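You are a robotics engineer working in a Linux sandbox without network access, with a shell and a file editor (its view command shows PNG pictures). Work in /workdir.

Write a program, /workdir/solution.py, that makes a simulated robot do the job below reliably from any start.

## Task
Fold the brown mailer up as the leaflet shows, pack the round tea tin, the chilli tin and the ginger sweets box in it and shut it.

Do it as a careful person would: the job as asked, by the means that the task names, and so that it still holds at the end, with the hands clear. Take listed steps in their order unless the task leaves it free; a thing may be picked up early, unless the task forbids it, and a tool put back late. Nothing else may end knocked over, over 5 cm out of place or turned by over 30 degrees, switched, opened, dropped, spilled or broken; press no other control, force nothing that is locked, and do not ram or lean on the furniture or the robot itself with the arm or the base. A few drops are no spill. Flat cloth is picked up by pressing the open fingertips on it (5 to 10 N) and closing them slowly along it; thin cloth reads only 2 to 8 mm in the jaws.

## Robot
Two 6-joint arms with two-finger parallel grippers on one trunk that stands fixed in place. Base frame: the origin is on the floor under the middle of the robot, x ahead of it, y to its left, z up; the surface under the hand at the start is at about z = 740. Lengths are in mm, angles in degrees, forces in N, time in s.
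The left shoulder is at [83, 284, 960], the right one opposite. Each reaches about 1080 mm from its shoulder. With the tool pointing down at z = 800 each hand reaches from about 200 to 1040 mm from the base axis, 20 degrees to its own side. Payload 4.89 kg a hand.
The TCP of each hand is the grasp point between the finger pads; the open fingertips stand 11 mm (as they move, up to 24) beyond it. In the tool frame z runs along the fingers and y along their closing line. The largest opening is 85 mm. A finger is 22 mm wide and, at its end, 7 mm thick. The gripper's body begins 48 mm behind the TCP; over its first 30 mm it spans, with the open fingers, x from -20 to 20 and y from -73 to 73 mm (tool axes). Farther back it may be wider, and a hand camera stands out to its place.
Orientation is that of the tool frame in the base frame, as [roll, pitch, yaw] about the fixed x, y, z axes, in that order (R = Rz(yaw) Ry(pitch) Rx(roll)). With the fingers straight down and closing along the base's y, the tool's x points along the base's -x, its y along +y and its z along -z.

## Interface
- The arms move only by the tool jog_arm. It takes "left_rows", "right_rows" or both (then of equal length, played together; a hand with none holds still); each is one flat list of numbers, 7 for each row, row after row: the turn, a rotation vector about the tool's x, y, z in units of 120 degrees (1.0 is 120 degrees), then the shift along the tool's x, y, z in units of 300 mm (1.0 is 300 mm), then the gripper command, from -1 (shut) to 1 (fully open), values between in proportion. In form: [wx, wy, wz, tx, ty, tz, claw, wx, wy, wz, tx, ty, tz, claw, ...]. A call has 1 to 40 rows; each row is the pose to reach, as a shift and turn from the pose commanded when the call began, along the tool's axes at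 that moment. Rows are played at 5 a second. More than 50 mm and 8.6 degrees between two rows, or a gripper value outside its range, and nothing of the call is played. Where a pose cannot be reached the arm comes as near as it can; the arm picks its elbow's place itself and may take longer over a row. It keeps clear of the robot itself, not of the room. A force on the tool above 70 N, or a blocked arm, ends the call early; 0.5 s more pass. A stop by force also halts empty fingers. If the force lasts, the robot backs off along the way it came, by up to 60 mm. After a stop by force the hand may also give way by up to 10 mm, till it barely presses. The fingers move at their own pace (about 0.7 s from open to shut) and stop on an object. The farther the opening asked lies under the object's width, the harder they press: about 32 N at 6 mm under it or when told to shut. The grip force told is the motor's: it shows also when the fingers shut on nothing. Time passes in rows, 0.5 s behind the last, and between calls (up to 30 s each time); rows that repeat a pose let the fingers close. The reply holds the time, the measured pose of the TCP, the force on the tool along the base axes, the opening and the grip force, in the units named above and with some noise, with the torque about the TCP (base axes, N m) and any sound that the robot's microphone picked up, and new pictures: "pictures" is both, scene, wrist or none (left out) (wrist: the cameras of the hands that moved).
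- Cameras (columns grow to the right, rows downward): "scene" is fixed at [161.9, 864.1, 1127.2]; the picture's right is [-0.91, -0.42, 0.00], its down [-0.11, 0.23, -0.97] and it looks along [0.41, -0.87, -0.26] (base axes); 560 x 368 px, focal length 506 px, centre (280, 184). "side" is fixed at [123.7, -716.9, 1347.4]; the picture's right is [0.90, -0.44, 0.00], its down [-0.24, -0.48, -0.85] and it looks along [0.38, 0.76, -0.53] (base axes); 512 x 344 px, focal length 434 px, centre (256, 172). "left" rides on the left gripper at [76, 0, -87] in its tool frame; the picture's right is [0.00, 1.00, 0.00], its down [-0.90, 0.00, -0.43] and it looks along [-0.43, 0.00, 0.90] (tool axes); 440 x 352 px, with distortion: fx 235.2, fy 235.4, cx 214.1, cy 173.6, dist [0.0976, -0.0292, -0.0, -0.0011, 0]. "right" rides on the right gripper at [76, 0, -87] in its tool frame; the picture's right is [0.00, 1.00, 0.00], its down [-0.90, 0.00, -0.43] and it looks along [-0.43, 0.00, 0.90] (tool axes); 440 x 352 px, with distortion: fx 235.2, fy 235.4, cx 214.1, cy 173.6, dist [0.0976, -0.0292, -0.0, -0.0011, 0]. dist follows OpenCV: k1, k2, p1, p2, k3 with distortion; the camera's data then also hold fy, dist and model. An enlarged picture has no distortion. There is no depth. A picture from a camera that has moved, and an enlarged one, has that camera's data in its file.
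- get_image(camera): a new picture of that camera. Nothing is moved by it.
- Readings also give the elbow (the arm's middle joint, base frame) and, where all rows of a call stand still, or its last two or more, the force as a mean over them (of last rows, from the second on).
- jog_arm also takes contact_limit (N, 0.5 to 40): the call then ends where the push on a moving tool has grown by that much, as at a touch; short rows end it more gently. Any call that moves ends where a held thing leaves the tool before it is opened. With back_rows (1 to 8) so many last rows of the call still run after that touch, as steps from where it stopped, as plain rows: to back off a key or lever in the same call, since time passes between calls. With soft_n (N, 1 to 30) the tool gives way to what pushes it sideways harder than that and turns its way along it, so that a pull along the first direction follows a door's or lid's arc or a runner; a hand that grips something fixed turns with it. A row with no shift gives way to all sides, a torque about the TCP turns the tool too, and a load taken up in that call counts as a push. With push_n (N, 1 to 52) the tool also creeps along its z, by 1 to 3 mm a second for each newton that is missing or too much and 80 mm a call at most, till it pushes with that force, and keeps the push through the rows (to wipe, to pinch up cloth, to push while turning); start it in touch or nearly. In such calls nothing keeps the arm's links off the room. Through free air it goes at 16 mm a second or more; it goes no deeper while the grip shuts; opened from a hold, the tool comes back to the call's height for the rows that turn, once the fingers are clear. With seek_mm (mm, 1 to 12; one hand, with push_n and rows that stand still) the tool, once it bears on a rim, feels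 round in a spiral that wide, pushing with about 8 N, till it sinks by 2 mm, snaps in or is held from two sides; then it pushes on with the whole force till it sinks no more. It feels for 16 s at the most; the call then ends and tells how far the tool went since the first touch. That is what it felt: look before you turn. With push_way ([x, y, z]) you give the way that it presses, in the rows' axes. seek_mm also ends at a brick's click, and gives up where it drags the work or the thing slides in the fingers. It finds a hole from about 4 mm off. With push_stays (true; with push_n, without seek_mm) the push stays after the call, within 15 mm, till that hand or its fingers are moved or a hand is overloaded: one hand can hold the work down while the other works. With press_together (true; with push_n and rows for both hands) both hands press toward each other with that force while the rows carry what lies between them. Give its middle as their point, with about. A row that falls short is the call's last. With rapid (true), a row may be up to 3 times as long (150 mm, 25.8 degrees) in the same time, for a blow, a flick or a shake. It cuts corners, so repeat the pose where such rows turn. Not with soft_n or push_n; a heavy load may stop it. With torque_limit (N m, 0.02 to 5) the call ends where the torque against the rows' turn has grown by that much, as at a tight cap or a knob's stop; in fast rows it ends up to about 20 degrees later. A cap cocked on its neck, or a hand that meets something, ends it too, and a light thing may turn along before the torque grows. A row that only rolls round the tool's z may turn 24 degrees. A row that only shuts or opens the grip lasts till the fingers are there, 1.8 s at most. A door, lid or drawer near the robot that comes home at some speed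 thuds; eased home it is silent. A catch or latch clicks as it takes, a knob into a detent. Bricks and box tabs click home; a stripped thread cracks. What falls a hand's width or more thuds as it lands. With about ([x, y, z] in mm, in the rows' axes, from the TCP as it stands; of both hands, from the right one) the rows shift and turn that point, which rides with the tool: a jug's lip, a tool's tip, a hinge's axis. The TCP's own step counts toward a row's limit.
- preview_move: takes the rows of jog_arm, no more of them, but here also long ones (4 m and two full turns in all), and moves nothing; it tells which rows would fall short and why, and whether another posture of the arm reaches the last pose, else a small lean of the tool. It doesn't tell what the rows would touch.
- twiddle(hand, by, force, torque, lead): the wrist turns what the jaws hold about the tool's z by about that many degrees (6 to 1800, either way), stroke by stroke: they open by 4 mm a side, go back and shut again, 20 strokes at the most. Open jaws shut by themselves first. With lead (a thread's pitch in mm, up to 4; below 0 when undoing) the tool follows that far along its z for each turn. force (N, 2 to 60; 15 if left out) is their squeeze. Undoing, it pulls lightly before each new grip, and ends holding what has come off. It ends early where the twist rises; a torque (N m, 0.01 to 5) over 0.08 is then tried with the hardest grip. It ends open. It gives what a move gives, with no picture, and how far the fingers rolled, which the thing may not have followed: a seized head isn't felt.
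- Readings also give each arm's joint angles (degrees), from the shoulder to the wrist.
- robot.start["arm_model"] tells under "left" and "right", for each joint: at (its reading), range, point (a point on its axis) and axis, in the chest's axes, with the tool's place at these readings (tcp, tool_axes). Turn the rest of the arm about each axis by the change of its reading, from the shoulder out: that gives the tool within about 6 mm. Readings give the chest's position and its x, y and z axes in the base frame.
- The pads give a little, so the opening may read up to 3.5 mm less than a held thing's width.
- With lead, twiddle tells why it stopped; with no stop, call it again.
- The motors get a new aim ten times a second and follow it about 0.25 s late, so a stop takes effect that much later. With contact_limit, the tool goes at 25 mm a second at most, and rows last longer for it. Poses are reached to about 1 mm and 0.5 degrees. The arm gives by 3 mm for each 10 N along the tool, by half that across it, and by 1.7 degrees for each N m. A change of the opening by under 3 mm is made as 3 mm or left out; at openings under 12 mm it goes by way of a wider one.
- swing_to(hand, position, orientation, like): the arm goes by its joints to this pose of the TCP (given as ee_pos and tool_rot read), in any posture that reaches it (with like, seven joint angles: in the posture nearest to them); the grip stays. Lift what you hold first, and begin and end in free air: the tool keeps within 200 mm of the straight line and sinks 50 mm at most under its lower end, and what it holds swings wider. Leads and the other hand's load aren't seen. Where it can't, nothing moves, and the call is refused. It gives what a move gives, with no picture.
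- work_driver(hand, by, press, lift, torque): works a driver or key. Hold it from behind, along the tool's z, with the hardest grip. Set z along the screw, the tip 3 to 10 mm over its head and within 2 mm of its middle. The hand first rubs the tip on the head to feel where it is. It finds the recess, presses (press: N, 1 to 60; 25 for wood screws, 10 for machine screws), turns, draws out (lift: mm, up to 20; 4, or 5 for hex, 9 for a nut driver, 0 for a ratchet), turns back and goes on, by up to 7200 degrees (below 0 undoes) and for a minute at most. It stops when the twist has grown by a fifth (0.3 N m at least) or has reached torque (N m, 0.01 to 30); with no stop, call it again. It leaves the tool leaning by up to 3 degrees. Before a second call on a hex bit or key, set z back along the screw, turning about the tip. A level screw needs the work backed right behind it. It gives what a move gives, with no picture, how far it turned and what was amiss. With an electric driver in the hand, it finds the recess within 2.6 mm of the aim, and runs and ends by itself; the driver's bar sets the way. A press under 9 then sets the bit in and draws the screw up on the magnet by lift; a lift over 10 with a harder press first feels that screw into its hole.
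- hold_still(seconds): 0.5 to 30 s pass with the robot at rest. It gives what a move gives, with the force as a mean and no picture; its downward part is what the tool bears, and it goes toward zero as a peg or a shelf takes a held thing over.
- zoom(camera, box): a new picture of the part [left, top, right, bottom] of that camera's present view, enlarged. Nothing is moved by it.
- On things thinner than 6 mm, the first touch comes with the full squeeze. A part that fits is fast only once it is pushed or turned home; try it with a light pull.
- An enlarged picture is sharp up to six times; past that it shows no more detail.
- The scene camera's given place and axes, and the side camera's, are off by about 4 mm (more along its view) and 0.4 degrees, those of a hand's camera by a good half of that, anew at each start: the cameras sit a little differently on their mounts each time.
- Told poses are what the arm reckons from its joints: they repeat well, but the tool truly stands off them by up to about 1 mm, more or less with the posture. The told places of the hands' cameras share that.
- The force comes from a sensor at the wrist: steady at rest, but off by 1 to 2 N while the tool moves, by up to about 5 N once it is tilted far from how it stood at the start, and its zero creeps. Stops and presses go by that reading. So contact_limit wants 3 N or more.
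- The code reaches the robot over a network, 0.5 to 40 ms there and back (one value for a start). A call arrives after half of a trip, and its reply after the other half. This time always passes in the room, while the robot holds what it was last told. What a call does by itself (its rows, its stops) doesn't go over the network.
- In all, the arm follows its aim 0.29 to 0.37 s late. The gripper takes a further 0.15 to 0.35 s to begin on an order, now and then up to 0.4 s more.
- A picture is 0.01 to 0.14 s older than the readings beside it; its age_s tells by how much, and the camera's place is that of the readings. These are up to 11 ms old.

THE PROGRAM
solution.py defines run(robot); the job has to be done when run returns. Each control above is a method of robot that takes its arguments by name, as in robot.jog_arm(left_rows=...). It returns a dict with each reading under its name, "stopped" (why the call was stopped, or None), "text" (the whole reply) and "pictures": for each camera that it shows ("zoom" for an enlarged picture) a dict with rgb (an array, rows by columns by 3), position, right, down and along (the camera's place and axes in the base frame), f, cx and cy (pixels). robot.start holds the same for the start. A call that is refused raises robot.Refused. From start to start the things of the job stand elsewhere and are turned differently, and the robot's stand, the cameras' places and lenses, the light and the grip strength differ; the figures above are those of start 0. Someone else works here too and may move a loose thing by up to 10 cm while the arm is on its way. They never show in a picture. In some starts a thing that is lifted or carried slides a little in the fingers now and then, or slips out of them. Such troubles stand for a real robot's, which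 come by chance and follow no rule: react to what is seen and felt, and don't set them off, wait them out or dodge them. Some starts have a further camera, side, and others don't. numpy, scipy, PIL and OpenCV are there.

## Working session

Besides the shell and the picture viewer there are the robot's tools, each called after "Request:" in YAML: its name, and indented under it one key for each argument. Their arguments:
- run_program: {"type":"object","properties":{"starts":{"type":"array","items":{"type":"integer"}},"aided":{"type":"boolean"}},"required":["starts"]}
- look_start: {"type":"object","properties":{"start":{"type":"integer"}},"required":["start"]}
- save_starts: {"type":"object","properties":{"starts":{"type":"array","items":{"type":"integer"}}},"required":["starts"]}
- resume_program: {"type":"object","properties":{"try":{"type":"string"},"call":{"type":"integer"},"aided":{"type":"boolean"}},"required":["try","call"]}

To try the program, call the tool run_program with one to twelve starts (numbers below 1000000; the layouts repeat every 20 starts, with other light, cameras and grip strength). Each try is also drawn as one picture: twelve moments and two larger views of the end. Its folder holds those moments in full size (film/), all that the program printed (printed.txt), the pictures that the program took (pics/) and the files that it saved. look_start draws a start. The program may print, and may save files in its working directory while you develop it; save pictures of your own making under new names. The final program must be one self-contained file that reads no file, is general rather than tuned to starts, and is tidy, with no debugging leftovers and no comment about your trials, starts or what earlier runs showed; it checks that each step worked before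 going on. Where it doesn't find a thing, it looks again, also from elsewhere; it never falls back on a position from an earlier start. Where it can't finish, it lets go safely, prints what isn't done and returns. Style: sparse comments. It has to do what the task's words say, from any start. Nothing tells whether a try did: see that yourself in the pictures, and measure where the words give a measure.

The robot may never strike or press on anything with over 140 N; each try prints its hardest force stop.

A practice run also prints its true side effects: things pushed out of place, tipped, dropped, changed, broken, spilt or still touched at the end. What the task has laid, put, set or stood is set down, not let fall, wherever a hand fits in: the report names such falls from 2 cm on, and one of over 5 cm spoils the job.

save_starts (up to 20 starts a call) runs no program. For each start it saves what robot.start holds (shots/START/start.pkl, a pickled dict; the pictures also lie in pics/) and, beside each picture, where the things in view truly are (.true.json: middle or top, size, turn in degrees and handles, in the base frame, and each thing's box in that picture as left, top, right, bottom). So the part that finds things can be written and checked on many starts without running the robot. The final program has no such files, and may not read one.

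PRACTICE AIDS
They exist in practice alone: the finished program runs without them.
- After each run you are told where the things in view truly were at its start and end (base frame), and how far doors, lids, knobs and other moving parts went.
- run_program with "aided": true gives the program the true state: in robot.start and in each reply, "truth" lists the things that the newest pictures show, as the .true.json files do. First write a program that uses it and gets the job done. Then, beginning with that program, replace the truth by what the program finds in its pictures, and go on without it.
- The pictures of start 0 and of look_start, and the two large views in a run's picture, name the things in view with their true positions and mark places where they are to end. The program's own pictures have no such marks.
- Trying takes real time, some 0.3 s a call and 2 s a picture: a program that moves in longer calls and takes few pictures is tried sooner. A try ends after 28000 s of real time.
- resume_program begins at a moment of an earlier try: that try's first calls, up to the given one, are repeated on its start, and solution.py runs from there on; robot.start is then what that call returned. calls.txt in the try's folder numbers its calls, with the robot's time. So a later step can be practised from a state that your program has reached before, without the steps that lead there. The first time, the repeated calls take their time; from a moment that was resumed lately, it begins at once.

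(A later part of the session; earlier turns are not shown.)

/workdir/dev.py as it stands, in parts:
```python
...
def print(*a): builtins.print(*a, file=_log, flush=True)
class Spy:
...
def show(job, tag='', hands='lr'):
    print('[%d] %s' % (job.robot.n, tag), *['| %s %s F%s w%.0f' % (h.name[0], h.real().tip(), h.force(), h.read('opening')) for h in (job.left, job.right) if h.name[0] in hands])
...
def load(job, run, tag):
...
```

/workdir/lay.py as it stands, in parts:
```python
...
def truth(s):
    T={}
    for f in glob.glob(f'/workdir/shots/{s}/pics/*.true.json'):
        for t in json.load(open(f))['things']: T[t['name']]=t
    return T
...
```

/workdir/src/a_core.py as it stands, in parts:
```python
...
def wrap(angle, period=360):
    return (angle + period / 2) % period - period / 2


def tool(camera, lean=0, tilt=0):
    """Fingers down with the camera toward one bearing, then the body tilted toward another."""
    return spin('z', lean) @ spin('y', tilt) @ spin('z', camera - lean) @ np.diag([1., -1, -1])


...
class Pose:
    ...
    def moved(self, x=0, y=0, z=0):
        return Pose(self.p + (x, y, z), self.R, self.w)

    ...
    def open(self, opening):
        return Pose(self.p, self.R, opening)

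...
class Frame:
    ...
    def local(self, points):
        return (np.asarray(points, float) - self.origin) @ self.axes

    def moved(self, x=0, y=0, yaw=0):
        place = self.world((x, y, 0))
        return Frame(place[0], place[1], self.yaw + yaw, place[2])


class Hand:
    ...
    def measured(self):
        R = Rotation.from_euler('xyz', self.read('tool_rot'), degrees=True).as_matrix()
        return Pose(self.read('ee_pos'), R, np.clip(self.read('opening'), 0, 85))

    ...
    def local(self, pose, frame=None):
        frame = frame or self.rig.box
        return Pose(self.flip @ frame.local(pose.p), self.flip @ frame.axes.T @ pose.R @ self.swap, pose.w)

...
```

```bash
cd /workdir && cat dev.py exp.py solution.py L M; ls -d */ | head -80
```

```text
# development hooks: logging, truth snaps, resume
import builtins, pickle, os, traceback, functools
from PIL import Image
np.set_printoptions(precision=1, suppress=True, linewidth=200, formatter={'float': lambda x: '%.1f' % x})
_log = open('log.txt', 'a')
def print(*a): builtins.print(*a, file=_log, flush=True)
class Spy:
    def __init__(s, robot): s._r = robot; s.start = robot.start; s.Refused = robot.Refused; s.n = 0; s.truth = {}; s.job = None; s.last = {}
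    def __getattr__(s, k):
        f = getattr(s._r, k)
        def g(**kw):
            r = f(**kw); s.n += 1; s.last = {t['name']: t for t in r.get('truth', [])} if r.get('pictures') else {}
            s.truth.update(s.last)
            extra = [l for l in r['text'].split('\n') if l and not l.startswith(('time', 'left_', 'right_', 'chest', 'left joints', 'right joints', 'stops so far'))]
            if k in ('jog_arm', 'hold_still') and extra and 'as was asked' not in r['text']: print('  [%d]' % s.n, str(extra)[:230])
            return r
        return g
def fr(f): return '(%.1f,%.1f,%.1f)' % (*f.origin[:2], f.yaw)
def show(job, tag='', hands='lr'):
    print('[%d] %s' % (job.robot.n, tag), *['| %s %s F%s w%.0f' % (h.name[0], h.real().tip(), h.force(), h.read('opening')) for h in (job.left, job.right) if h.name[0] in hands])
def delta(job, force=False):
    o = []; seen = job.__dict__.setdefault('seen', {})
    for k, t in sorted(job.robot.last.items()):
        if 'now' in t and k.startswith('brown'):
            if abs(t['now'] - seen.get(k, 0)) > 2.5: o.append('%s %.0f' % (k[13:].replace('right ', 'R').replace('left ', 'L').replace(' wall', '').replace('wall ', ''), t['now'])); seen[k] = t['now']
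        elif k == 'brown mailer':
            v = np.r_[job.box.local(t['centre'])[:2], wrap(t['yaw'] - job.box.yaw, 180), t['tilt']]
            if force or abs(v - seen.get(k, 99)).max() > 1.2: o.insert(0, 'box%s' % v); seen[k] = v
    return ', '.join(o)
def snap(job, tag, p=(0, 0, 50), size=380, cam='scene'):
    if not SNAP: return
    c = job.fixed[cam if cam in job.fixed else 'scene']; cam = cam if cam in job.fixed else 'scene'; d = job.box.world(p) - c['position']; z = d @ c['along']
    u, v = c['f'] * d @ c['right'] / z + c['cx'], c['f'] * d @ c['down'] / z + c['cy']
    Ht, Wd = c['rgb'].shape[:2]; a = min(Wd / 2, c['f'] * size / z / 2); b = a * Ht / Wd
    u = min(max(u, a), Wd - a); v = min(max(v, b), Ht - b)
    r = job.robot.zoom(camera=cam, box=[int(u - a), int(v - b), int(u + a), int(v + b)]); os.makedirs('s', exist_ok=True)
    Image.fromarray(r['pictures']['zoom']['rgb']).save('s/%03d_%s.png' % (job.robot.n, tag))
    print('   <%d %s>' % (job.robot.n, tag), delta(job))
def keep(job, tag):
    d = {k: v for k, v in job.__dict__.items() if k not in ('robot', 'reply', 'left', 'right', 'goods', 'tea', 'chilli', 'ginger')}
    flat = lambda v: ('F', v.origin, v.yaw) if isinstance(v, Frame) else ('P', v.__dict__) if isinstance(v, Plan) else ('V', v)
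    pickle.dump(dict(n=job.robot.n, d={k: flat(v) for k, v in d.items()}, aim=[(h.aim.p, h.aim.R, h.aim.w) for h in (job.left, job.right)], goods=[flat(g.frame) for g in job.goods]), open('mark_%s.pkl' % tag, 'wb'))
def load(job, run, tag):
    import glob
    s = pickle.load(open(glob.glob('/workdir/runs/%s*/mark_%s.pkl' % (run, tag))[0], 'rb'))
    def un(v):
        if v[0] == 'F': return Frame(*v[1][:2], v[2], v[1][2])
        if v[0] == 'P': p = Plan.__new__(Plan); p.__dict__.update(v[1]); return p
        return v[1]
    job.__dict__.update({k: un(v) for k, v in s['d'].items()}); job.robot.n = s['n']
    for h, a in zip((job.left, job.right), s['aim']): h.aim = Pose(*a)
    for g, v in zip(job.goods, s['goods']): g.frame = un(v)
def watch(name, picture=True):
    f = globals()[name]
    @functools.wraps(f)
    def g(hand, *a, **k):
        r = f(hand, *a, **k); job = hand.rig
        show(job, '%s %s%s' % (name, hand.name[0], '' if r is None else ' -> %s' % (np.round(r, 1) if isinstance(r, float) else r)), hand.name[0])
        if picture: snap(job, name + hand.name[0])
        return r
    globals()[name] = g
_feel, _fit, _spot, _locate = Hand.feel, fit_mailer, Job.spot, Job.locate
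def feel(s, start, way, **k): r = _feel(s, start, way, **k); print('   feel', way, r and round(r, 1)); return r
def fit_mailer(views, fixes, folds, frame, calibrate=False):
    f, sh = _fit(views, fixes, folds, frame, calibrate)
    if calibrate or sh > 0.5: print('   fit', fr(f), 'share %.2f' % sh, np.round(fixes[views[0].camera], 2).tolist() if calibrate else '')
    return f, sh
def spot(s, good, views, floor=0):
    r = _spot(s, good, views, floor); t = s.robot.truth.get(good.name)
    print('   spot', good.name[:6], r and fr(good.frame), 'err %s' % (good.frame.origin[:2] - t['centre'][:2]) if r and t else '', 'in box %s' % s.box.local(good.frame.origin)[:2] if floor and r else ''); return r
def locate(s, hand, folds):
    was = s.box; v = _locate(s, hand, folds); print('   locate moved', was.local(s.box.origin)[:2], '%.1f' % (s.box.yaw - was.yaw), delta(s, True)); return v
Hand.feel, Job.spot, Job.locate = feel, spot, locate
def play(robot, first=None, last=None, resume=None):
    job = Job(Spy(robot)); job.fixed = {k: p for k, p in robot.start.get('pictures', {}).items() if k in ('scene', 'side')}
    if resume: load(job, *resume)
    steps = job.steps(); names = [s.__name__ for s in steps]
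    try:
        for step in steps[names.index(first) if first else 0:names.index(last) + 1 if last else None]:
            keep(job, step.__name__); print('-- %s n=%d t=%.0f' % (step.__name__, job.robot.n, job.reply['time'])); step()
            if step.__name__ == 'survey': print('   box', fr(job.box), 'start', fr(job.start_place), 'station', fr(job.station))
        keep(job, 'end'); print('-- end n=%d t=%.0f' % (job.robot.n, job.reply['time']))
    except Exception:
        print(traceback.format_exc()[-600:]); show(job, 'FAIL'); globals()['SNAP'] = True; snap(job, 'fail', size=600); snap(job, 'fail', size=600, cam='side')
    return job
SNAP = True
for n in ('raise_base', 'lay_base', 'slide_to', 'set_walls', 'fold_ear', 'square_walls', 'pry_side', 'roll_side', 'click_side', 'seat_side', 'fold_wing', 'fold_flap', 'tuck_lid'): watch(n)
for n in ('press', 'grasp', 'set_down', 'nudge', 'clamp', 'bear_on_wall'): watch(n, False)
def main(robot): play(robot)
def run(robot):
    import glob
    g = {}
    src = ''.join(open(f).read() for f in sorted(glob.glob('/workdir/src/*.py')))
    open('sol.py', 'w').write(src); exec(compile(src, 'sol.py', 'exec'), g)
    for f in ('dev.py', 'exp.py'):
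        src = open('/workdir/' + f).read()
        open(f, 'w').write(src)
        exec(compile(src, f, 'exec'), g)
    g['main'](robot)
#!/bin/bash
d=$(ls -d /workdir/runs/* | tail -1); echo $d; cat $d/log.txt
#!/bin/bash
# M cols scale [patterns]
d=$(ls -d /workdir/runs/* | tail -1); c=$1; s=$2; shift; shift
if [ $# = 0 ]; then f=$(ls $d/s/*); else f=""; for p in "$@"; do f="$f $(ls $d/s/*$p*)"; done; fi
python3 /workdir/mont.py /workdir/v/m.png $c $s $f
pics/
runs/
shots/
src/
start0/
v/
```

```bash
cd /workdir && ./L | tail -50; ls runs/050*; cat runs/050*/calls.txt | sed -n 60,100p | cut -c1-260
```

```text
/workdir/runs/050_start16
-- survey n=0 t=0
   fit (359.5,-288.7,-71.5) share 0.75 [-0.38, 1.02, -2.27, 0.16, -0.09, -0.07]
   fit (358.2,-288.5,-71.3) share 0.75 [-2.18, 2.57, 1.02, -0.07, 0.17, -0.14]
   spot round  (296.8,-26.6,-90.9) err [-2.2 2.4] 
   spot chilli (397.9,8.2,-92.5) err [-0.1 0.2] 
   spot ginger (501.4,-28.1,-150.7) err [-0.6 1.9] 
   box (358.2,-288.5,-71.3) start (370.2,-150.0,-90.0) station (470.2,-142.2,-87.2)
-- clear_way n=18 t=32
   spot chilli (397.9,7.7,-85.6) err [-0.1 -0.3] 
[24] grasp l -> True | l [268.1 132.5 11.1] F[0.3 -0.4 0.1] w43
[29] set_down l -> -0.1 | l [433.5 149.7 40.7] F[0.6 -0.8 -0.6] w49
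   spot round  (298.6,-29.3,-86.3) err [-0.4 -0.3] 
[37] grasp l -> False | l [265.4 25.4 93.5] F[0.6 -0.4 -0.8] w69
   spot round  (371.4,14.9,-102.2) err [0.4 0.9] 
   spot round  (371.0,14.2,-94.9) err [0.0 0.2] 
[46] grasp l -> True | l [283.1 108.7 8.4] F[0.2 -0.3 0.5] w49
[51] set_down l -> -0.5 | l [417.0 229.5 37.8] F[0.2 -0.3 -0.5] w54
   spot ginger (500.9,-30.1,-151.4) err [-1.1 -0.1] 
[58] grasp l -> True | l [198.9 217.8 7.7] F[0.4 -0.2 0.9] w42
[63] set_down l -> 0.8 | l [271.0 380.1 37.3] F[-0.1 -0.4 -0.5] w47
-- place_blank n=64 t=97
   fit (359.7,-288.2,-71.5) share 0.70 
   locate moved [0.1 1.6] -0.2 box[0.6 -0.9 0.5 0.0]
  [72] ['stopped in row 4 (right hand): the held thing left the tool; the commanded pose is now the measured one']
[73] slide_to r | r [3.5 -0.5 2.1] F[6.5 -0.4 18.1] w84
   <74 slide_tor> box[73.0 -5.2 12.0 0.0]
  [75] ['stopped in row 3 (right hand): the held thing left the tool; the commanded pose is now the measured one']
   fit (365.7,-221.8,-77.5) share 0.74 
   locate moved [71.8 -4.4] 12.5 box[1.0 -1.0 -0.5 0.0]
  [81] ['stopped in row 4 (right hand): the held thing left the tool; the commanded pose is now the measured one']
[82] slide_to r | r [3.3 -0.1 2.5] F[6.0 -0.8 14.7] w82
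   <83 slide_tor> box[33.0 -3.2 7.0 0.0]
  [84] ['stopped in row 2 (right hand): the held thing left the tool; the commanded pose is now the measured one']
   fit (367.4,-181.5,-82.8) share 0.75 
   locate moved [31.5 -2.8] 7.2 box[1.4 -0.6 -0.2 0.0]
  [90] ['stopped in row 2 (right hand): the force on the tool passed its limit at 70 N (the readings are from after the stop); the commanded pose is now the measured one']
, in slide_to
    hand.go([grip.moved(z=1), grip, grip], step=15, turn=4)
    ~~~~~~~^^^^^^^^^^^^^^^^^^^^^^^^^^^^^^^^^^^^^^^^^^^^^^^^
  File "sol.py", line 149, in go
    played, why = self.play(rows[:40], **options)
                  ~~~~~~~~~^^^^^^^^^^^^^^^^^^^^^^
  File "sol.py", line 172, in play
    raise Trouble(f'the {self.name} arm was stopped: {self.rig.reply["stopped"] or "out of reach"}')
Trouble: the right arm was stopped: stopped in row 2 (right hand): the force on the tool passed its limit at 70 N (the readings are from after the stop); the commanded pose is now the measured one

[90] FAIL | l [309.6 -10.1 229.6] F[0.3 0.2 0.0] w0 | r [30.8 -2.2 3.1] F[0.5 0.3 3.2] w80
   <91 fail> box[32.0 -4.2 7.0 0.0]
   <92 fail> 
calls.txt
dev.py
exp.py
film
film.png
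log.txt
mark_clear_way.pkl
mark_place_blank.pkl
mark_survey.pkl
pics
printed.txt
s
sol.py
solution.py
60 91.3 s jog_arm
61 92.2 s jog_arm
62 93.5 s jog_arm
63 95.6 s jog_arm
64 96.9 s jog_arm
65 98.0 s jog_arm
66 101.3 s jog_arm
67 102.2 s jog_arm
68 104.9 s jog_arm
69 104.9 s get_image
70 107.2 s jog_arm
71 109.4 s jog_arm
72 110.9 s jog_arm
73 114.0 s jog_arm
74 114.0 s zoom
75 115.3 s jog_arm
76 116.8 s jog_arm
77 118.1 s jog_arm
78 118.1 s get_image
79 120.5 s jog_arm
80 122.8 s jog_arm
81 124.0 s jog_arm
82 126.3 s jog_arm
83 126.3 s zoom
84 127.5 s jog_arm
85 129.2 s jog_arm
86 130.5 s jog_arm
87 130.5 s get_image
88 132.9 s jog_arm
89 135.2 s jog_arm
90 136.1 s jog_arm
91 136.1 s zoom
92 136.2 s zoom
```

View /workdir/start0/pics/000_scene.png

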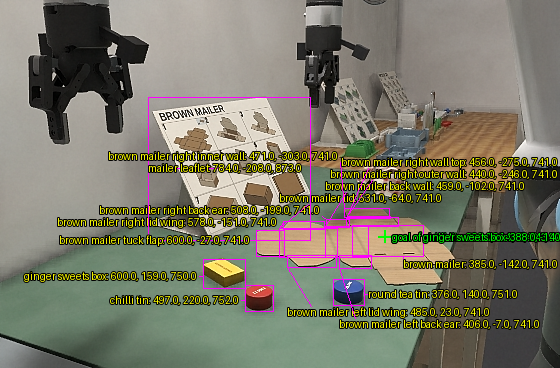

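```bash
cd /workdir && cp exp.py exp_main.py && cat >> dev.py <<'EOF'
def begin(robot, resume):
    job = Job(Spy(robot)); job.fixed = {k: p for k, p in robot.start.get('pictures', {}).items() if k in ('scene', 'side')}
    load(job, *resume); return job
def truebox(job):
    r = job.robot.zoom(camera='scene', box=[200, 100, 560, 330]); t = job.robot.truth['brown mailer']
    return Frame(*t['centre'][:2], job.box.yaw + wrap(t['yaw'] - job.box.yaw, 180))
EOF
cat > exp.py <<'EOF'
SNAP = True
def main(robot):
    job = begin(robot, ('050', 'place_blank')); h = job.right
    job.left.go(job.left.now().moved(z=100)); job.left.go(REST.moved(80, 0, 40), job.start_place)
    job.box = truebox(job)
    h.go(at((0, 0, 150), tool(OWN), 0), step=45)
    d = -30
    for name, R, w, n, step in (('open perp 5', tool(OWN), 70, 5, 8), ('open perp 12', tool(OWN), 70, 12, 8), ('shut 5', tool(OWN), 0, 5, 8), ('shut 12', tool(OWN), 0, 12, 8),
                                ('shut 12 slow', tool(OWN), 0, 12, 2), ('open tilt 8', tool(OWN, OWN, 20), 70, 8, 8)):
        try:
            x = 11 if 'tilt' in name else 0
            h.go([at((0, 0, 30), R, w, x=x)] * 3 + [at((0, 0, 6), R, w, x=x)])
            h.go([at((0, 0, 3), R, w, x=x)] * 8, push_n=n); h.aim = h.measured().open(w); show(job, 'pressed', 'r')
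            h.go(h.now().moved(d), step=step, push_n=n); h.aim = h.measured().open(w); show(job, 'dragged', 'r')
            h.go(h.now().moved(z=30))
            b = truebox(job); print(name, job.box.local(b.origin), '%.1f' % (b.yaw - job.box.yaw)); job.box = b; d = -d
        except Exception:
            print(traceback.format_exc()[-300:]); h.go(h.now().moved(z=30))
EOF
```

```text
(no output)
```

Request:
resume_program:
  try: "050_start16"
  call: 64
  aided: true

```text
start 16: the program ran to its end; ended at 150 s after 34 calls; force stops 1, the hardest at 70 N; side effects: none; picture: runs/051_start16/film.png
truly, at the start (base frame, mm): brown mailer middle [359.0, -289.0, 741.0], turned -71.0 degrees; round tea tin middle [299.0, -29.0, 751.0], turned 169.0 degrees; brown mailer inside top [362.0, -288.0, 743.0], turned -71.0 degrees; chilli tin middle [398.0, 8.0, 752.0], turned -73.0 degrees; ginger sweets box middle [502.0, -30.0, 750.0], turned 119.0 degrees; mailer leaflet middle [750.0, -261.0, 873.0], turned -96.0 degrees; brown mailer tuck flap middle [590.0, -212.0, 741.0], turned to -0.0 degrees (shut 90.0, open 0.0); brown mailer left lid wing middle [485.0, -143.0, 741.0], turned to 0.0 degrees (shut 90.0, open 0.0); brown mailer right back ear middle [471.0, -366.0, 741.0], turned to 0.0 degrees (shut 90.0, open 0.0); brown mailer right inner wall middle [417.0, -463.0, 741.0], turned to 0.0 degrees (shut 90.0, open 0.0); brown mailer right lid wing middle [547.0, -330.0, 741.0], turned to 0.0 degrees (shut 90.0, open 0.0); brown mailer right wall top middle [407.0, -432.0, 741.0], turned to 0.0 degrees (shut 90.0, open 0.0); brown mailer right outer wall middle [396.0, -401.0, 741.0], turned to -0.0 degrees (shut 90.0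, open 0.0); brown mailer lid middle [516.0, -237.0, 741.0], turned to -0.0 degrees (shut 90.0, open 0.0); brown mailer back wall middle [438.0, -263.0, 741.0], turned to -0.0 degrees (shut 90.0, open 0.0); brown mailer right front ear middle [315.0, -418.0, 741.0], turned to -0.0 degrees (shut 90.0, open 0.0)
truly, at the end (base frame, mm): brown mailer middle [364.0, -292.0, 742.0], turned -72.0 degrees; round tea tin middle [451.0, 180.0, 751.0], turned 168.0 degrees; brown mailer inside top [368.0, -291.0, 743.0], turned -72.0 degrees; chilli tin middle [370.0, 170.0, 752.0], turned -73.0 degrees; ginger sweets box middle [641.0, 90.0, 750.0], turned -180.0 degrees; brown mailer front wall middle [285.0, -318.0, 742.0], turned to 0.1 degrees (shut 90.0, open 0.0); brown mailer back wall middle [444.0, -266.0, 741.0], turned to 0.0 degrees (shut 90.0, open 0.0); brown mailer left outer wall middle [328.0, -180.0, 742.0], turned to 0.0 degrees (shut 90.0, open 0.0); brown mailer left front ear middle [252.0, -215.0, 742.0], turned to 0.0 degrees (shut 90.0, open 0.0); brown mailer left back ear middle [409.0, -164.0, 742.0], turned to 0.0 degrees (shut 90.0, open 0.0); brown mailer left wall top middle [317.0, -149.0, 742.0], turned to 0.0 degrees (shut 90.0, open 0.0); brown mailer right outer wall middle [401.0, -405.0, 742.0], turned to 0.0 degrees (shut 90.0, open 0.0); brown mailer right front ear middle [320.0, -421.0, 742.0], turned to 0.0 degrees (shut 90.0, open 0.0); brown mailer right back ear middle [476.0, -370.0, 742.0], turned to 0.0 degrees (shut 90.0, open 0.0); brown mailer left inner wall middle [307.0, -118.0, 742.0], turned to -0.0 degrees (shut 90.0, open 0.0); brown mailer lid middle [522.0, -241.0, 742.0], turned to 0.0 degrees (shut 90.0, open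 0.0)
truly, parts that move: brown mailer tuck flap turns from 90 (shut) to 0 (open) degrees: -0 at the start, -0 to -0 on the way, -0 at the end; brown mailer left lid wing turns from 90 (shut) to 0 (open) degrees: 0 at the start, 0 to 0 on the way, 0 at the end; brown mailer right back ear turns from 90 (shut) to 0 (open) degrees: 0 at the start, 0 to 0 on the way, 0 at the end; brown mailer right inner wall turns from 90 (shut) to 0 (open) degrees: 0 at the start, 0 to 0 on the way, 0 at the end; brown mailer right lid wing turns from 90 (shut) to 0 (open) degrees: 0 at the start, 0 to 0 on the way, 0 at the end; brown mailer right wall top turns from 90 (shut) to 0 (open) degrees: 0 at the start, 0 to 0 on the way, -0 at the end; brown mailer right outer wall turns from 90 (shut) to 0 (open) degrees: -0 at the start, -0 to 0.1 on the way, 0 at the end; brown mailer lid turns from 90 (shut) to 0 (open) degrees: -0 at the start, -0 to -0 on the way, 0 at the end
```

```bash
cd /workdir && ./L
```

```text
/workdir/runs/051_start16
[70] pressed | r [-0.6 -0.8 3.0] F[-0.1 -0.6 2.9] w70
[71] dragged | r [-29.9 -0.8 2.9] F[2.6 -0.2 4.8] w70
open perp 5 [-12.6 0.1 0.0] -1.0
[75] pressed | r [-0.5 0.5 2.8] F[-0.6 -0.2 12.6] w71
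[76] dragged | r [28.7 -0.6 2.0] F[-3.5 -0.2 9.2] w72
  [77] ['stopped in row 1 (right hand): the held thing left the tool; the commanded pose is now the measured one']
open perp 12 [19.0 0.1 0.0] 1.0
[81] pressed | r [-0.1 -0.4 2.7] F[-0.0 -1.4 7.1] w0
[82] dragged | r [-30.5 -0.6 2.9] F[2.3 -0.7 4.9] w0
shut 5 [-10.4 0.4 0.0] -1.0
[86] pressed | r [-0.5 -0.5 2.8] F[-0.2 -2.9 12.9] w0
  [87] ['stopped in row 4 (right hand): the force on the tool passed its limit at 70 N (the readings are from after the stop); the commanded pose is now the measured one']
y
    raise Trouble(f'the {self.name} arm was stopped: {self.rig.reply["stopped"] or "out of reach"}')
Trouble: the right arm was stopped: stopped in row 4 (right hand): the force on the tool passed its limit at 70 N (the readings are from after the stop); the commanded pose is now the measured one

[90] pressed | r [-0.0 0.1 2.5] F[-0.3 -3.2 12.5] w0
[91] dragged | r [29.2 -0.5 2.7] F[-4.4 -1.3 12.0] w0
shut 12 slow [16.7 3.0 0.0] 0.0
[95] pressed | r [-9.5 -0.0 6.4] F[-1.8 0.3 3.9] w69
[96] dragged | r [-37.9 -0.3 7.7] F[0.3 -0.2 -1.6] w68
open tilt 8 [-8.2 0.6 0.0] 0.0
```

```bash
cd /workdir && cat lay.py | head -40; cat mock2.py; cat t2.py; cat t1.py
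```

```text
import json,glob,pickle,numpy as np,cv2
def truth(s):
    T={}
    for f in glob.glob(f'/workdir/shots/{s}/pics/*.true.json'):
        for t in json.load(open(f))['things']: T[t['name']]=t
    return T
def frame(T):
    c=np.array(T['brown mailer']['centre']); y=T['brown mailer']['yaw']
    return c, y+180*round((-90-y)/180)
HALF=[(0,-112.7),(85,-112.7),(85,-110.7),(110,-108.7),(134.7,-94.7),(134.7,-57),(88,-57),(88,-55.3),(147.3,-55.3),(154,-51),(211,-48.3),(211,-38),(213.7,-38),(213.7,-19),(211,-19),(211,19),(213.7,19),(213.7,38),(211,38),(211,48.3),(154,51),(147.3,55.3),(88,55.3),(88,57),(134.7,57),(134.7,94.7),(110,108.7),(85,110.7),(77,116),(126.7,160),(126.7,193.5),(77,210.5),(72.3,217.3),(72.3,255),(60,270),(0,270)]
OUT=np.array(HALF+[(-x,y) for x,y in HALF[::-1]])
if __name__=='__main__':
    k=0.38; W,H=int(1150*k),int(950*k); im=np.full((H*5,W*4,3),255,np.uint8)
    for s in range(20):
        T=truth(s); c,yaw=frame(T); o=np.array([(s%4)*W,(s//4)*H])
        px=lambda p:(o+np.stack([(400-np.asarray(p)[...,1])*k,(950-np.asarray(p)[...,0])*k],-1)).astype(np.int32)
        R=lambda a:np.array([[np.cos(np.radians(a)),-np.sin(np.radians(a))],[np.sin(np.radians(a)),np.cos(np.radians(a))]])
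        cv2.rectangle(im,tuple(o),tuple(o+(W,H)),(200,200,200))
        cv2.polylines(im,[px(c[:2]+OUT@R(yaw).T)],True,(0,80,160))
        for n,t in T.items():
            if n.startswith('brown') or 'size' not in t or 'centre' not in t: continue
            b=np.array([(-1,-1),(1,-1),(1,1),(-1,1)])*np.array(t['size'][:2])/2
            cv2.polylines(im,[px(np.array(t['centre'][:2])+b@R(t['yaw']).T)],True,{'round tea tin':(255,0,0),'chilli tin':(0,0,255),'ginger sweets box':(0,200,200)}.get(n,(0,0,0)))
        cv2.circle(im,tuple(px((60,-420))),int(60*k),(90,90,90)); cv2.circle(im,tuple(px((0,0))),int(100*k),(90,90,90))
        cv2.putText(im,'%d (%.0f,%.0f) %.0f'%(s,c[0],c[1],yaw),tuple(o+(4,14)),0,.45,(0,0,0))
    cv2.imwrite('v/m.png',im)
import sys, glob
for f in sorted(glob.glob('/workdir/src/*.py')): exec(open(f).read())
import model, lay
from model import Mock
Hand.feel = lambda s, start, way, **k: (s.go([start]), setattr(s, 'free_force', s.force()), 4. if way[2] else 6. if way[1] else 3.)[2]
Hand.read = lambda s, w: max(3, s.rig.reply[s.name + '_opening']) if w == 'opening' else s.rig.reply[s.name + '_' + w]
def begin(start, frame, leaf):
    m = Mock(start, leaf=leaf, every=3); rig = Rig(m); rig.box = frame
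    m.tag = 'home'; rig.left.go(REST.moved(z=100)); rig.right.go(REST.moved(z=100)); m.worst = {}
    return m, rig
def foot(T):
    L = T.get('mailer leaflet')
    if not L: return 760
    return L['centre'][0] - 97 - 210 * abs(sind(L['yaw'] + 90))
exec(open('mock2.py').read())
for a in sys.argv[1:]:
    x,y,yaw,gap=map(float,a.split(','))
    m, rig = begin(18, Frame(x,y,yaw), x+gap); R, L = rig.right, rig.left
    L.go(REST); R.go(front_grip(0,90,hinge=54)); m.worst={}
    def T(t): m.tag=t
    T('walls'); set_walls(R, L)
    T('Lears'); press(R,50,-9,22); fold_ear(L,1); fold_ear(L,-1); L.go(REST)
    T('Rears'); press(L,50,-9,22); leave(R); fold_ear(R,1); fold_ear(R,-1); T('square'); square_walls(R)
    T('Rside'); pry_side(R); roll_side(R); click_side(R); seat_side(R); leave(L)
    T('Lside'); pry_side(L); roll_side(L); click_side(L); seat_side(L); leave(L); leave(R)
    T('Rwing'); L.go(L.now().open(10)); Hand.read=lambda s,w: 10 if w=='opening' else s.rig.reply[s.name+'_'+w]; clamp(L); fold_wing(R); clamp(R); unclamp(L)
    T('Lwing'); fold_wing(L); T('flap'); fold_flap(L); unclamp(R); T('shut'); bear_on_wall(R); tuck_lid(L); L.go(REST); leave(R)
    print(a,'t %.0f'%m.t); m.report()
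exec(open('mock2.py').read())
for a in sys.argv[1:]:
    x,y,yaw=map(float,a.split(','))
    m, rig = begin(18, Frame(x,y,yaw), x+300); h = rig.right; o = rig.other(h)
    p=rig.box.world((GRIP_X,-120,0)); m.tag = 'all'; raise_base(h, o); lay_base(h); w=m.worst['all']
    print(a,'rad %.0f'%np.hypot(p[0]-60,p[1]+420),' | '.join('%s %.0f %s'%(k,*w[k]) for k in ('ik','lim','elb','self','trunk','pair','leaf','table')))
```

```bash
cd /workdir && ls shots | tr '\n' ' '; ls shots/16 shots/16/pics; python3 -c "
import json,glob
for s in range(20):
    T={}
    for f in glob.glob(f'shots/{s}/pics/*.true.json'):
        d=json.load(open(f))
        for t in (d if isinstance(d,list) else d.get('things',d)): T[t['name']]=t
    m=T['brown mailer']; l=T['mailer leaflet']
    print(s, m['centre'][:2], m['yaw'], 'leaf', l['centre'][:2], l['yaw'], [(k,T[k].get('centre',[0,0])[:2]) for k in T if not k.startswith(('brown','mailer'))])
"
```

```text
0 1 10 11 12 13 14 15 16 17 18 19 2 22 23 26 27 29 3 31 32 34 35 37 38 39 4 42 47 49 5 51 54 55 6 7 75 8 9 95 shots/16:
pics
start.pkl

shots/16/pics:
000_left.json
000_left.png
000_left.true.json
000_right.json
000_right.png
000_right.true.json
000_scene.json
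000_scene.png
000_scene.true.json
000_side.json
000_side.png
000_side.true.json
0 [385.0, -142.0] -62.0 leaf [784.0, -208.0] -99.0 [('round tea tin', [376.0, 140.0]), ('chilli tin', [497.0, 220.0]), ('ginger sweets box', [600.0, 159.0])]
1 [326.0, -143.0] -96.0 leaf [766.0, -160.0] -94.0 [('round tea tin', [383.0, 135.0]), ('chilli tin', [463.0, 154.0]), ('ginger sweets box', [562.0, 127.0])]
2 [420.0, -97.0] -105.0 leaf [843.0, -125.0] -91.0 [('round tea tin', [421.0, 197.0]), ('chilli tin', [491.0, 265.0]), ('ginger sweets box', [639.0, 160.0])]
3 [439.0, -174.0] -116.0 leaf [856.0, -240.0] -96.0 [('round tea tin', [442.0, 84.0]), ('chilli tin', [564.0, 177.0]), ('ginger sweets box', [602.0, 87.0])]
4 [317.0, -120.0] -84.0 leaf [750.0, -154.0] -97.0 [('round tea tin', [361.0, 188.0]), ('chilli tin', [456.0, 214.0]), ('ginger sweets box', [530.0, 113.0])]
5 [312.0, -111.0] -99.0 leaf [767.0, -115.0] -91.0 [('round tea tin', [367.0, 157.0]), ('chilli tin', [442.0, 271.0]), ('ginger sweets box', [536.0, 215.0])]
6 [445.0, -132.0] -83.0 leaf [865.0, -141.0] -85.0 [('round tea tin', [396.0, 175.0]), ('chilli tin', [515.0, 177.0]), ('ginger sweets box', [673.0, 88.0])]
7 [452.0, -156.0] -106.0 leaf [873.0, -189.0] -88.0 [('round tea tin', [415.0, 90.0]), ('chilli tin', [509.0, 202.0]), ('ginger sweets box', [595.0, 95.0])]
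8 [316.0, -231.0] -103.0 leaf [753.0, -210.0] -94.0 [('round tea tin', [334.0, 36.0]), ('chilli tin', [407.0, 133.0]), ('ginger sweets box', [527.0, -31.0])]
9 [324.0, -206.0] -78.0 leaf [755.0, -182.0] -86.0 [('round tea tin', [362.0, 62.0]), ('chilli tin', [416.0, 199.0]), ('ginger sweets box', [482.0, 82.0]), ('tea towel', [444.0, -629.0])]
10 [319.0, -157.0] -82.0 leaf [757.0, -123.0] -95.0 [('round tea tin', [325.0, 192.0]), ('chilli tin', [411.0, 164.0]), ('ginger sweets box', [530.0, 64.0]), ('feed hopper', [510.0, 630.0]), ('tea towel', [444.0, -579.0])]
11 [483.0, -194.0] -64.0 leaf [904.0, -240.0] -97.0 [('round tea tin', [479.0, 43.0]), ('chilli tin', [608.0, 106.0]), ('ginger sweets box', [723.0, 47.0])]Traceback (most recent call last):
  File "<string>", line 8, in <module>
    m=T['brown mailer']; l=T['mailer leaflet']
                           ~^^^^^^^^^^^^^^^^^^
KeyError: 'mailer leaflet'
```

```bash
cd /workdir && python3 lay.py && cat model.py | head -90
```

```text
import numpy as np, pickle, cv2
from scipy.spatial.transform import Rotation as Rot
from kin import *
from lay import truth, frame
def _m(p, s): return [(s * x, y) for x, y in p]
def rect(x0, x1, y0, y1): return [(x0, y0), (x1, y0), (x1, y1), (x0, y1)]
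EAR = [(85, 57), (134.7, 57), (134.7, 94.7), (110, 108.7), (85, 110.7)]
PAN = {'base': (None, None, None, rect(-88, 88, -54, 54)),
       'front': ('base', (0, -54), (-1, 0), rect(-85, 85, -112.7, -54)), 'back': ('base', (0, 54), (1, 0), rect(-85, 85, 54, 113)),
       'lid': ('back', (0, 113), (1, 0), rect(-77, 77, 113, 217.3)), 'flap': ('lid', (0, 217.3), (1, 0), [(-72.3, 217.3), (72.3, 217.3), (72.3, 255), (60, 270), (-60, 270), (-72.3, 255)])}
for n, s in (('R', 1), ('L', -1)):
    PAN[n + 'fe'] = ('front', (s * 85, 0), (0, -s), [(s * x, -y) for x, y in EAR]); PAN[n + 'be'] = ('back', (s * 85, 0), (0, -s), _m(EAR, s))
    PAN[n + 'wing'] = ('lid', (s * 77, 0), (0, -s), _m([(77, 116), (105, 130), (126.7, 160), (126.7, 193.5), (77, 210.5)], s))
    PAN[n + 'out'] = ('base', (s * 88, 0), (0, -s), _m(rect(88, 147.3, -55.3, 55.3), s)); PAN[n + 'top'] = (n + 'out', (s * 147.3, 0), (0, -s), _m(rect(147.3, 154, -52, 52), s))
    PAN[n + 'in'] = (n + 'top', (s * 154, 0), (0, -s), _m([(154, -51), (212, -48.3), (212, 48.3), (154, 51)], s))
def poses(a):
    T = {'base': (np.eye(3), np.zeros(3))}
    for k, (par, p, ax, _) in PAN.items():
        if par is None: continue
        R = Rot.from_rotvec(np.array([*ax, 0.]) * np.radians(a.get(k, 0))).as_matrix(); p = np.array([*p, 1.5]); R0, t0 = T[par]
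        T[k] = (R0 @ R, t0 + R0 @ (p - R @ p))
    return T
def polyd(U, poly):
    a = np.array(poly, float); b = np.roll(a, -1, 0); v = b - a; d = U[:, None] - a
    k = np.clip((d * v).sum(-1) / (v * v).sum(-1), 0, 1); dist = np.linalg.norm(d - k[..., None] * v, axis=-1).min(1)
    cr = v[:, 0] * d[..., 1] - v[:, 1] * d[..., 0]
    return np.where((cr >= 0).all(1) | (cr <= 0).all(1), 0, dist)
def clear(q, a, skip=(), lim=12):
    X = q.p + cloud(int(round(q.w / 2) * 2)) @ q.R.T; o = {'table': X[:, 2].min()}
    for k, (R, t) in poses(a).items():
        if k in skip: continue
        U = (X - t) @ R; m = np.abs(U[:, 2] - 1.5) < lim + 2
        if m.any(): o[k] = np.hypot(polyd(U[m, :2], PAN[k][3]), U[m, 2] - 1.5).min() - 1.5
    return {k: round(float(v), 1) for k, v in o.items() if v < lim}
def draw(items, out='/workdir/v/m.png', k=1.3):
    rows = []
    for qs, a in items:
        views = []
        for ax in (((1, 0, 0), (0, 0, 1)), ((0, 1, 0), (0, 0, 1)), ((1, 0, 0), (0, 1, 0))):
            im = np.full((int(300 * k), int(450 * k), 3), 255, np.uint8); B = np.array(ax, float); o = (225, 280 if ax[1][2] else 150)
            px = lambda X: ((X @ B.T * (1, -1) + o) * k).astype(np.int32)
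            for q in qs:
                for p in px(q.p + cloud(int(round(q.w / 2) * 2)) @ q.R.T): cv2.circle(im, tuple(p), 1, (120, 120, 120))
            for n, (R, t) in poses(a).items(): cv2.polylines(im, [px(np.c_[PAN[n][3], np.full(len(PAN[n][3]), 1.5)] @ R.T + t)], True, (0, 80, 200), 1)
            views.append(im)
        rows.append(np.hstack(views))
    cv2.imwrite(out, np.vstack(rows))
class Mock:
    states = None
    class Refused(Exception): pass
    def __init__(s, start, leaf=None, every=2):
        s.start = d = pickle.load(open('/workdir/shots/%d/start.pkl' % start, 'rb')); s.arm = {h: Arm(d, h) for h in ('left', 'right')}
        s.q = {h: a.q0.copy() for h, a in s.arm.items()}; s.w = {h: 85 for h in s.q}; s.tag = ''; s.worst = {}; s.t = 0; s.every = every
        s.cmd = {h: (np.array(d[h + '_ee_pos']), Rot.from_euler('xyz', d[h + '_tool_rot'], degrees=True).as_matrix()) for h in s.q}
        s.leaf = leaf; s.g = {h: geom(s.arm[h], s.q[h], 85) for h in s.q}
    def note(s, k, v, what=''):
        w = s.worst.setdefault(s.tag, {})
        if k not in w or v < w[k][0]: w[k] = (v, what)
    def reply(s):
        r = dict(stopped=None, text='', time=s.t)
        for h, (p, R) in s.cmd.items():
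            r.update({h + '_ee_pos': p, h + '_tool_rot': Rot.from_matrix(R).as_euler('xyz', degrees=True), h + '_opening': max(s.w[h], 3), h + '_force': [0, 0, 0], h + '_moment': [0, 0, 0], h + '_finger_force': 30, h + '_joint angles': list(np.insert(s.q[h], 2, 0))})
        return r
    def hold_still(s, seconds): s.t += seconds; return s.reply()
    def jog_arm(s, left_rows=None, right_rows=None, **kw):
        rows = {h: np.reshape(r, (-1, 7)) for h, r in (('left', left_rows), ('right', right_rows)) if r is not None}; c0 = dict(s.cmd); n = len(next(iter(rows.values())))
        for i in range(n):
            for h, r in rows.items():
                p, R = c0[h]; s.cmd[h] = (p + R @ r[i, 3:6] * 300, R @ Rot.from_rotvec(r[i, :3] * 120, degrees=True).as_matrix()); s.w[h] = (r[i, 6] + 1) * 42.5
            if i % s.every and i < n - 1: continue
            for h in rows:
                q0 = s.q[h]; s.q[h], e = s.arm[h].ik(*s.cmd[h], q0); q = s.q[h]; s.g[h] = g = geom(s.arm[h], q, s.w[h]); rng = s.arm[h].rng
                s.note('ik', -e, h[0]); m = np.minimum(q - rng[:, 0], rng[:, 1] - q); s.note('lim', m.min(), h[0] + str(m.argmin()))
                s.note('elb', q[2], h[0]); s.note('w2', min(abs(q[4]), 180 - abs(q[4])), h[0])
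                d = selfdist(g); s.note('self', d[0], h[0] + ':' + d[1] + '/' + d[2])
                caps = np.vstack([np.c_[np.linspace(c[0], c[1], 5), np.full(5, c[2])] for k, c in g[0].items() if k in ('w1', 'w2', 'w2b', 'fore')] + [np.c_[g[1][::3], np.zeros(len(g[1][::3]))]])
                s.note('trunk', (np.hypot(caps[:, 0], caps[:, 1]) - caps[:, 3]).min(), h[0]); s.note('table', (caps[:, 2] - caps[:, 3])[:20].min() - 740, h[0])
                if s.leaf is not None:
                    u, z = caps[:, 0] - s.leaf, caps[:, 2] - 740; t = np.clip(u * .454 + z * .891, 0, 297)
                    s.note('leaf', (np.hypot(u - t * .454, z - t * .891) * np.where((u * .891 - z * .454 > 0) & (t < 297), -1, 1) - caps[:, 3]).min(), h[0])
            st = s.states(s.tag) if s.states else None
            for h in rows if st else ():
                for k, v in clear(s.bot.Lc(s.P(*s.cmd[h], s.w[h])), st[0], st[1], 6).items(): s.note('hit ' + k, v, h[0] + str(s.bot.Lc(s.P(*s.cmd[h], s.w[h])).tip().round()))
            d = pairdist(s.g['left'], s.g['right']); s.note('pair', d[0], d[1] + '/' + d[2])
        s.t += n * .2 + .5
        return s.reply()
    def report(s, all=False):
        LIM = dict(ik=-1, lim=8, elb=25, w2=20, self=50, trunk=170, table=30, leaf=25, pair=45)
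        for tag, w in s.worst.items():
            o = ['%s %.0f %s' % (k, *v) for k, v in w.items() if v[0] < LIM.get(k, 3) or all and k in ('pair', 'trunk', 'leaf')]
```

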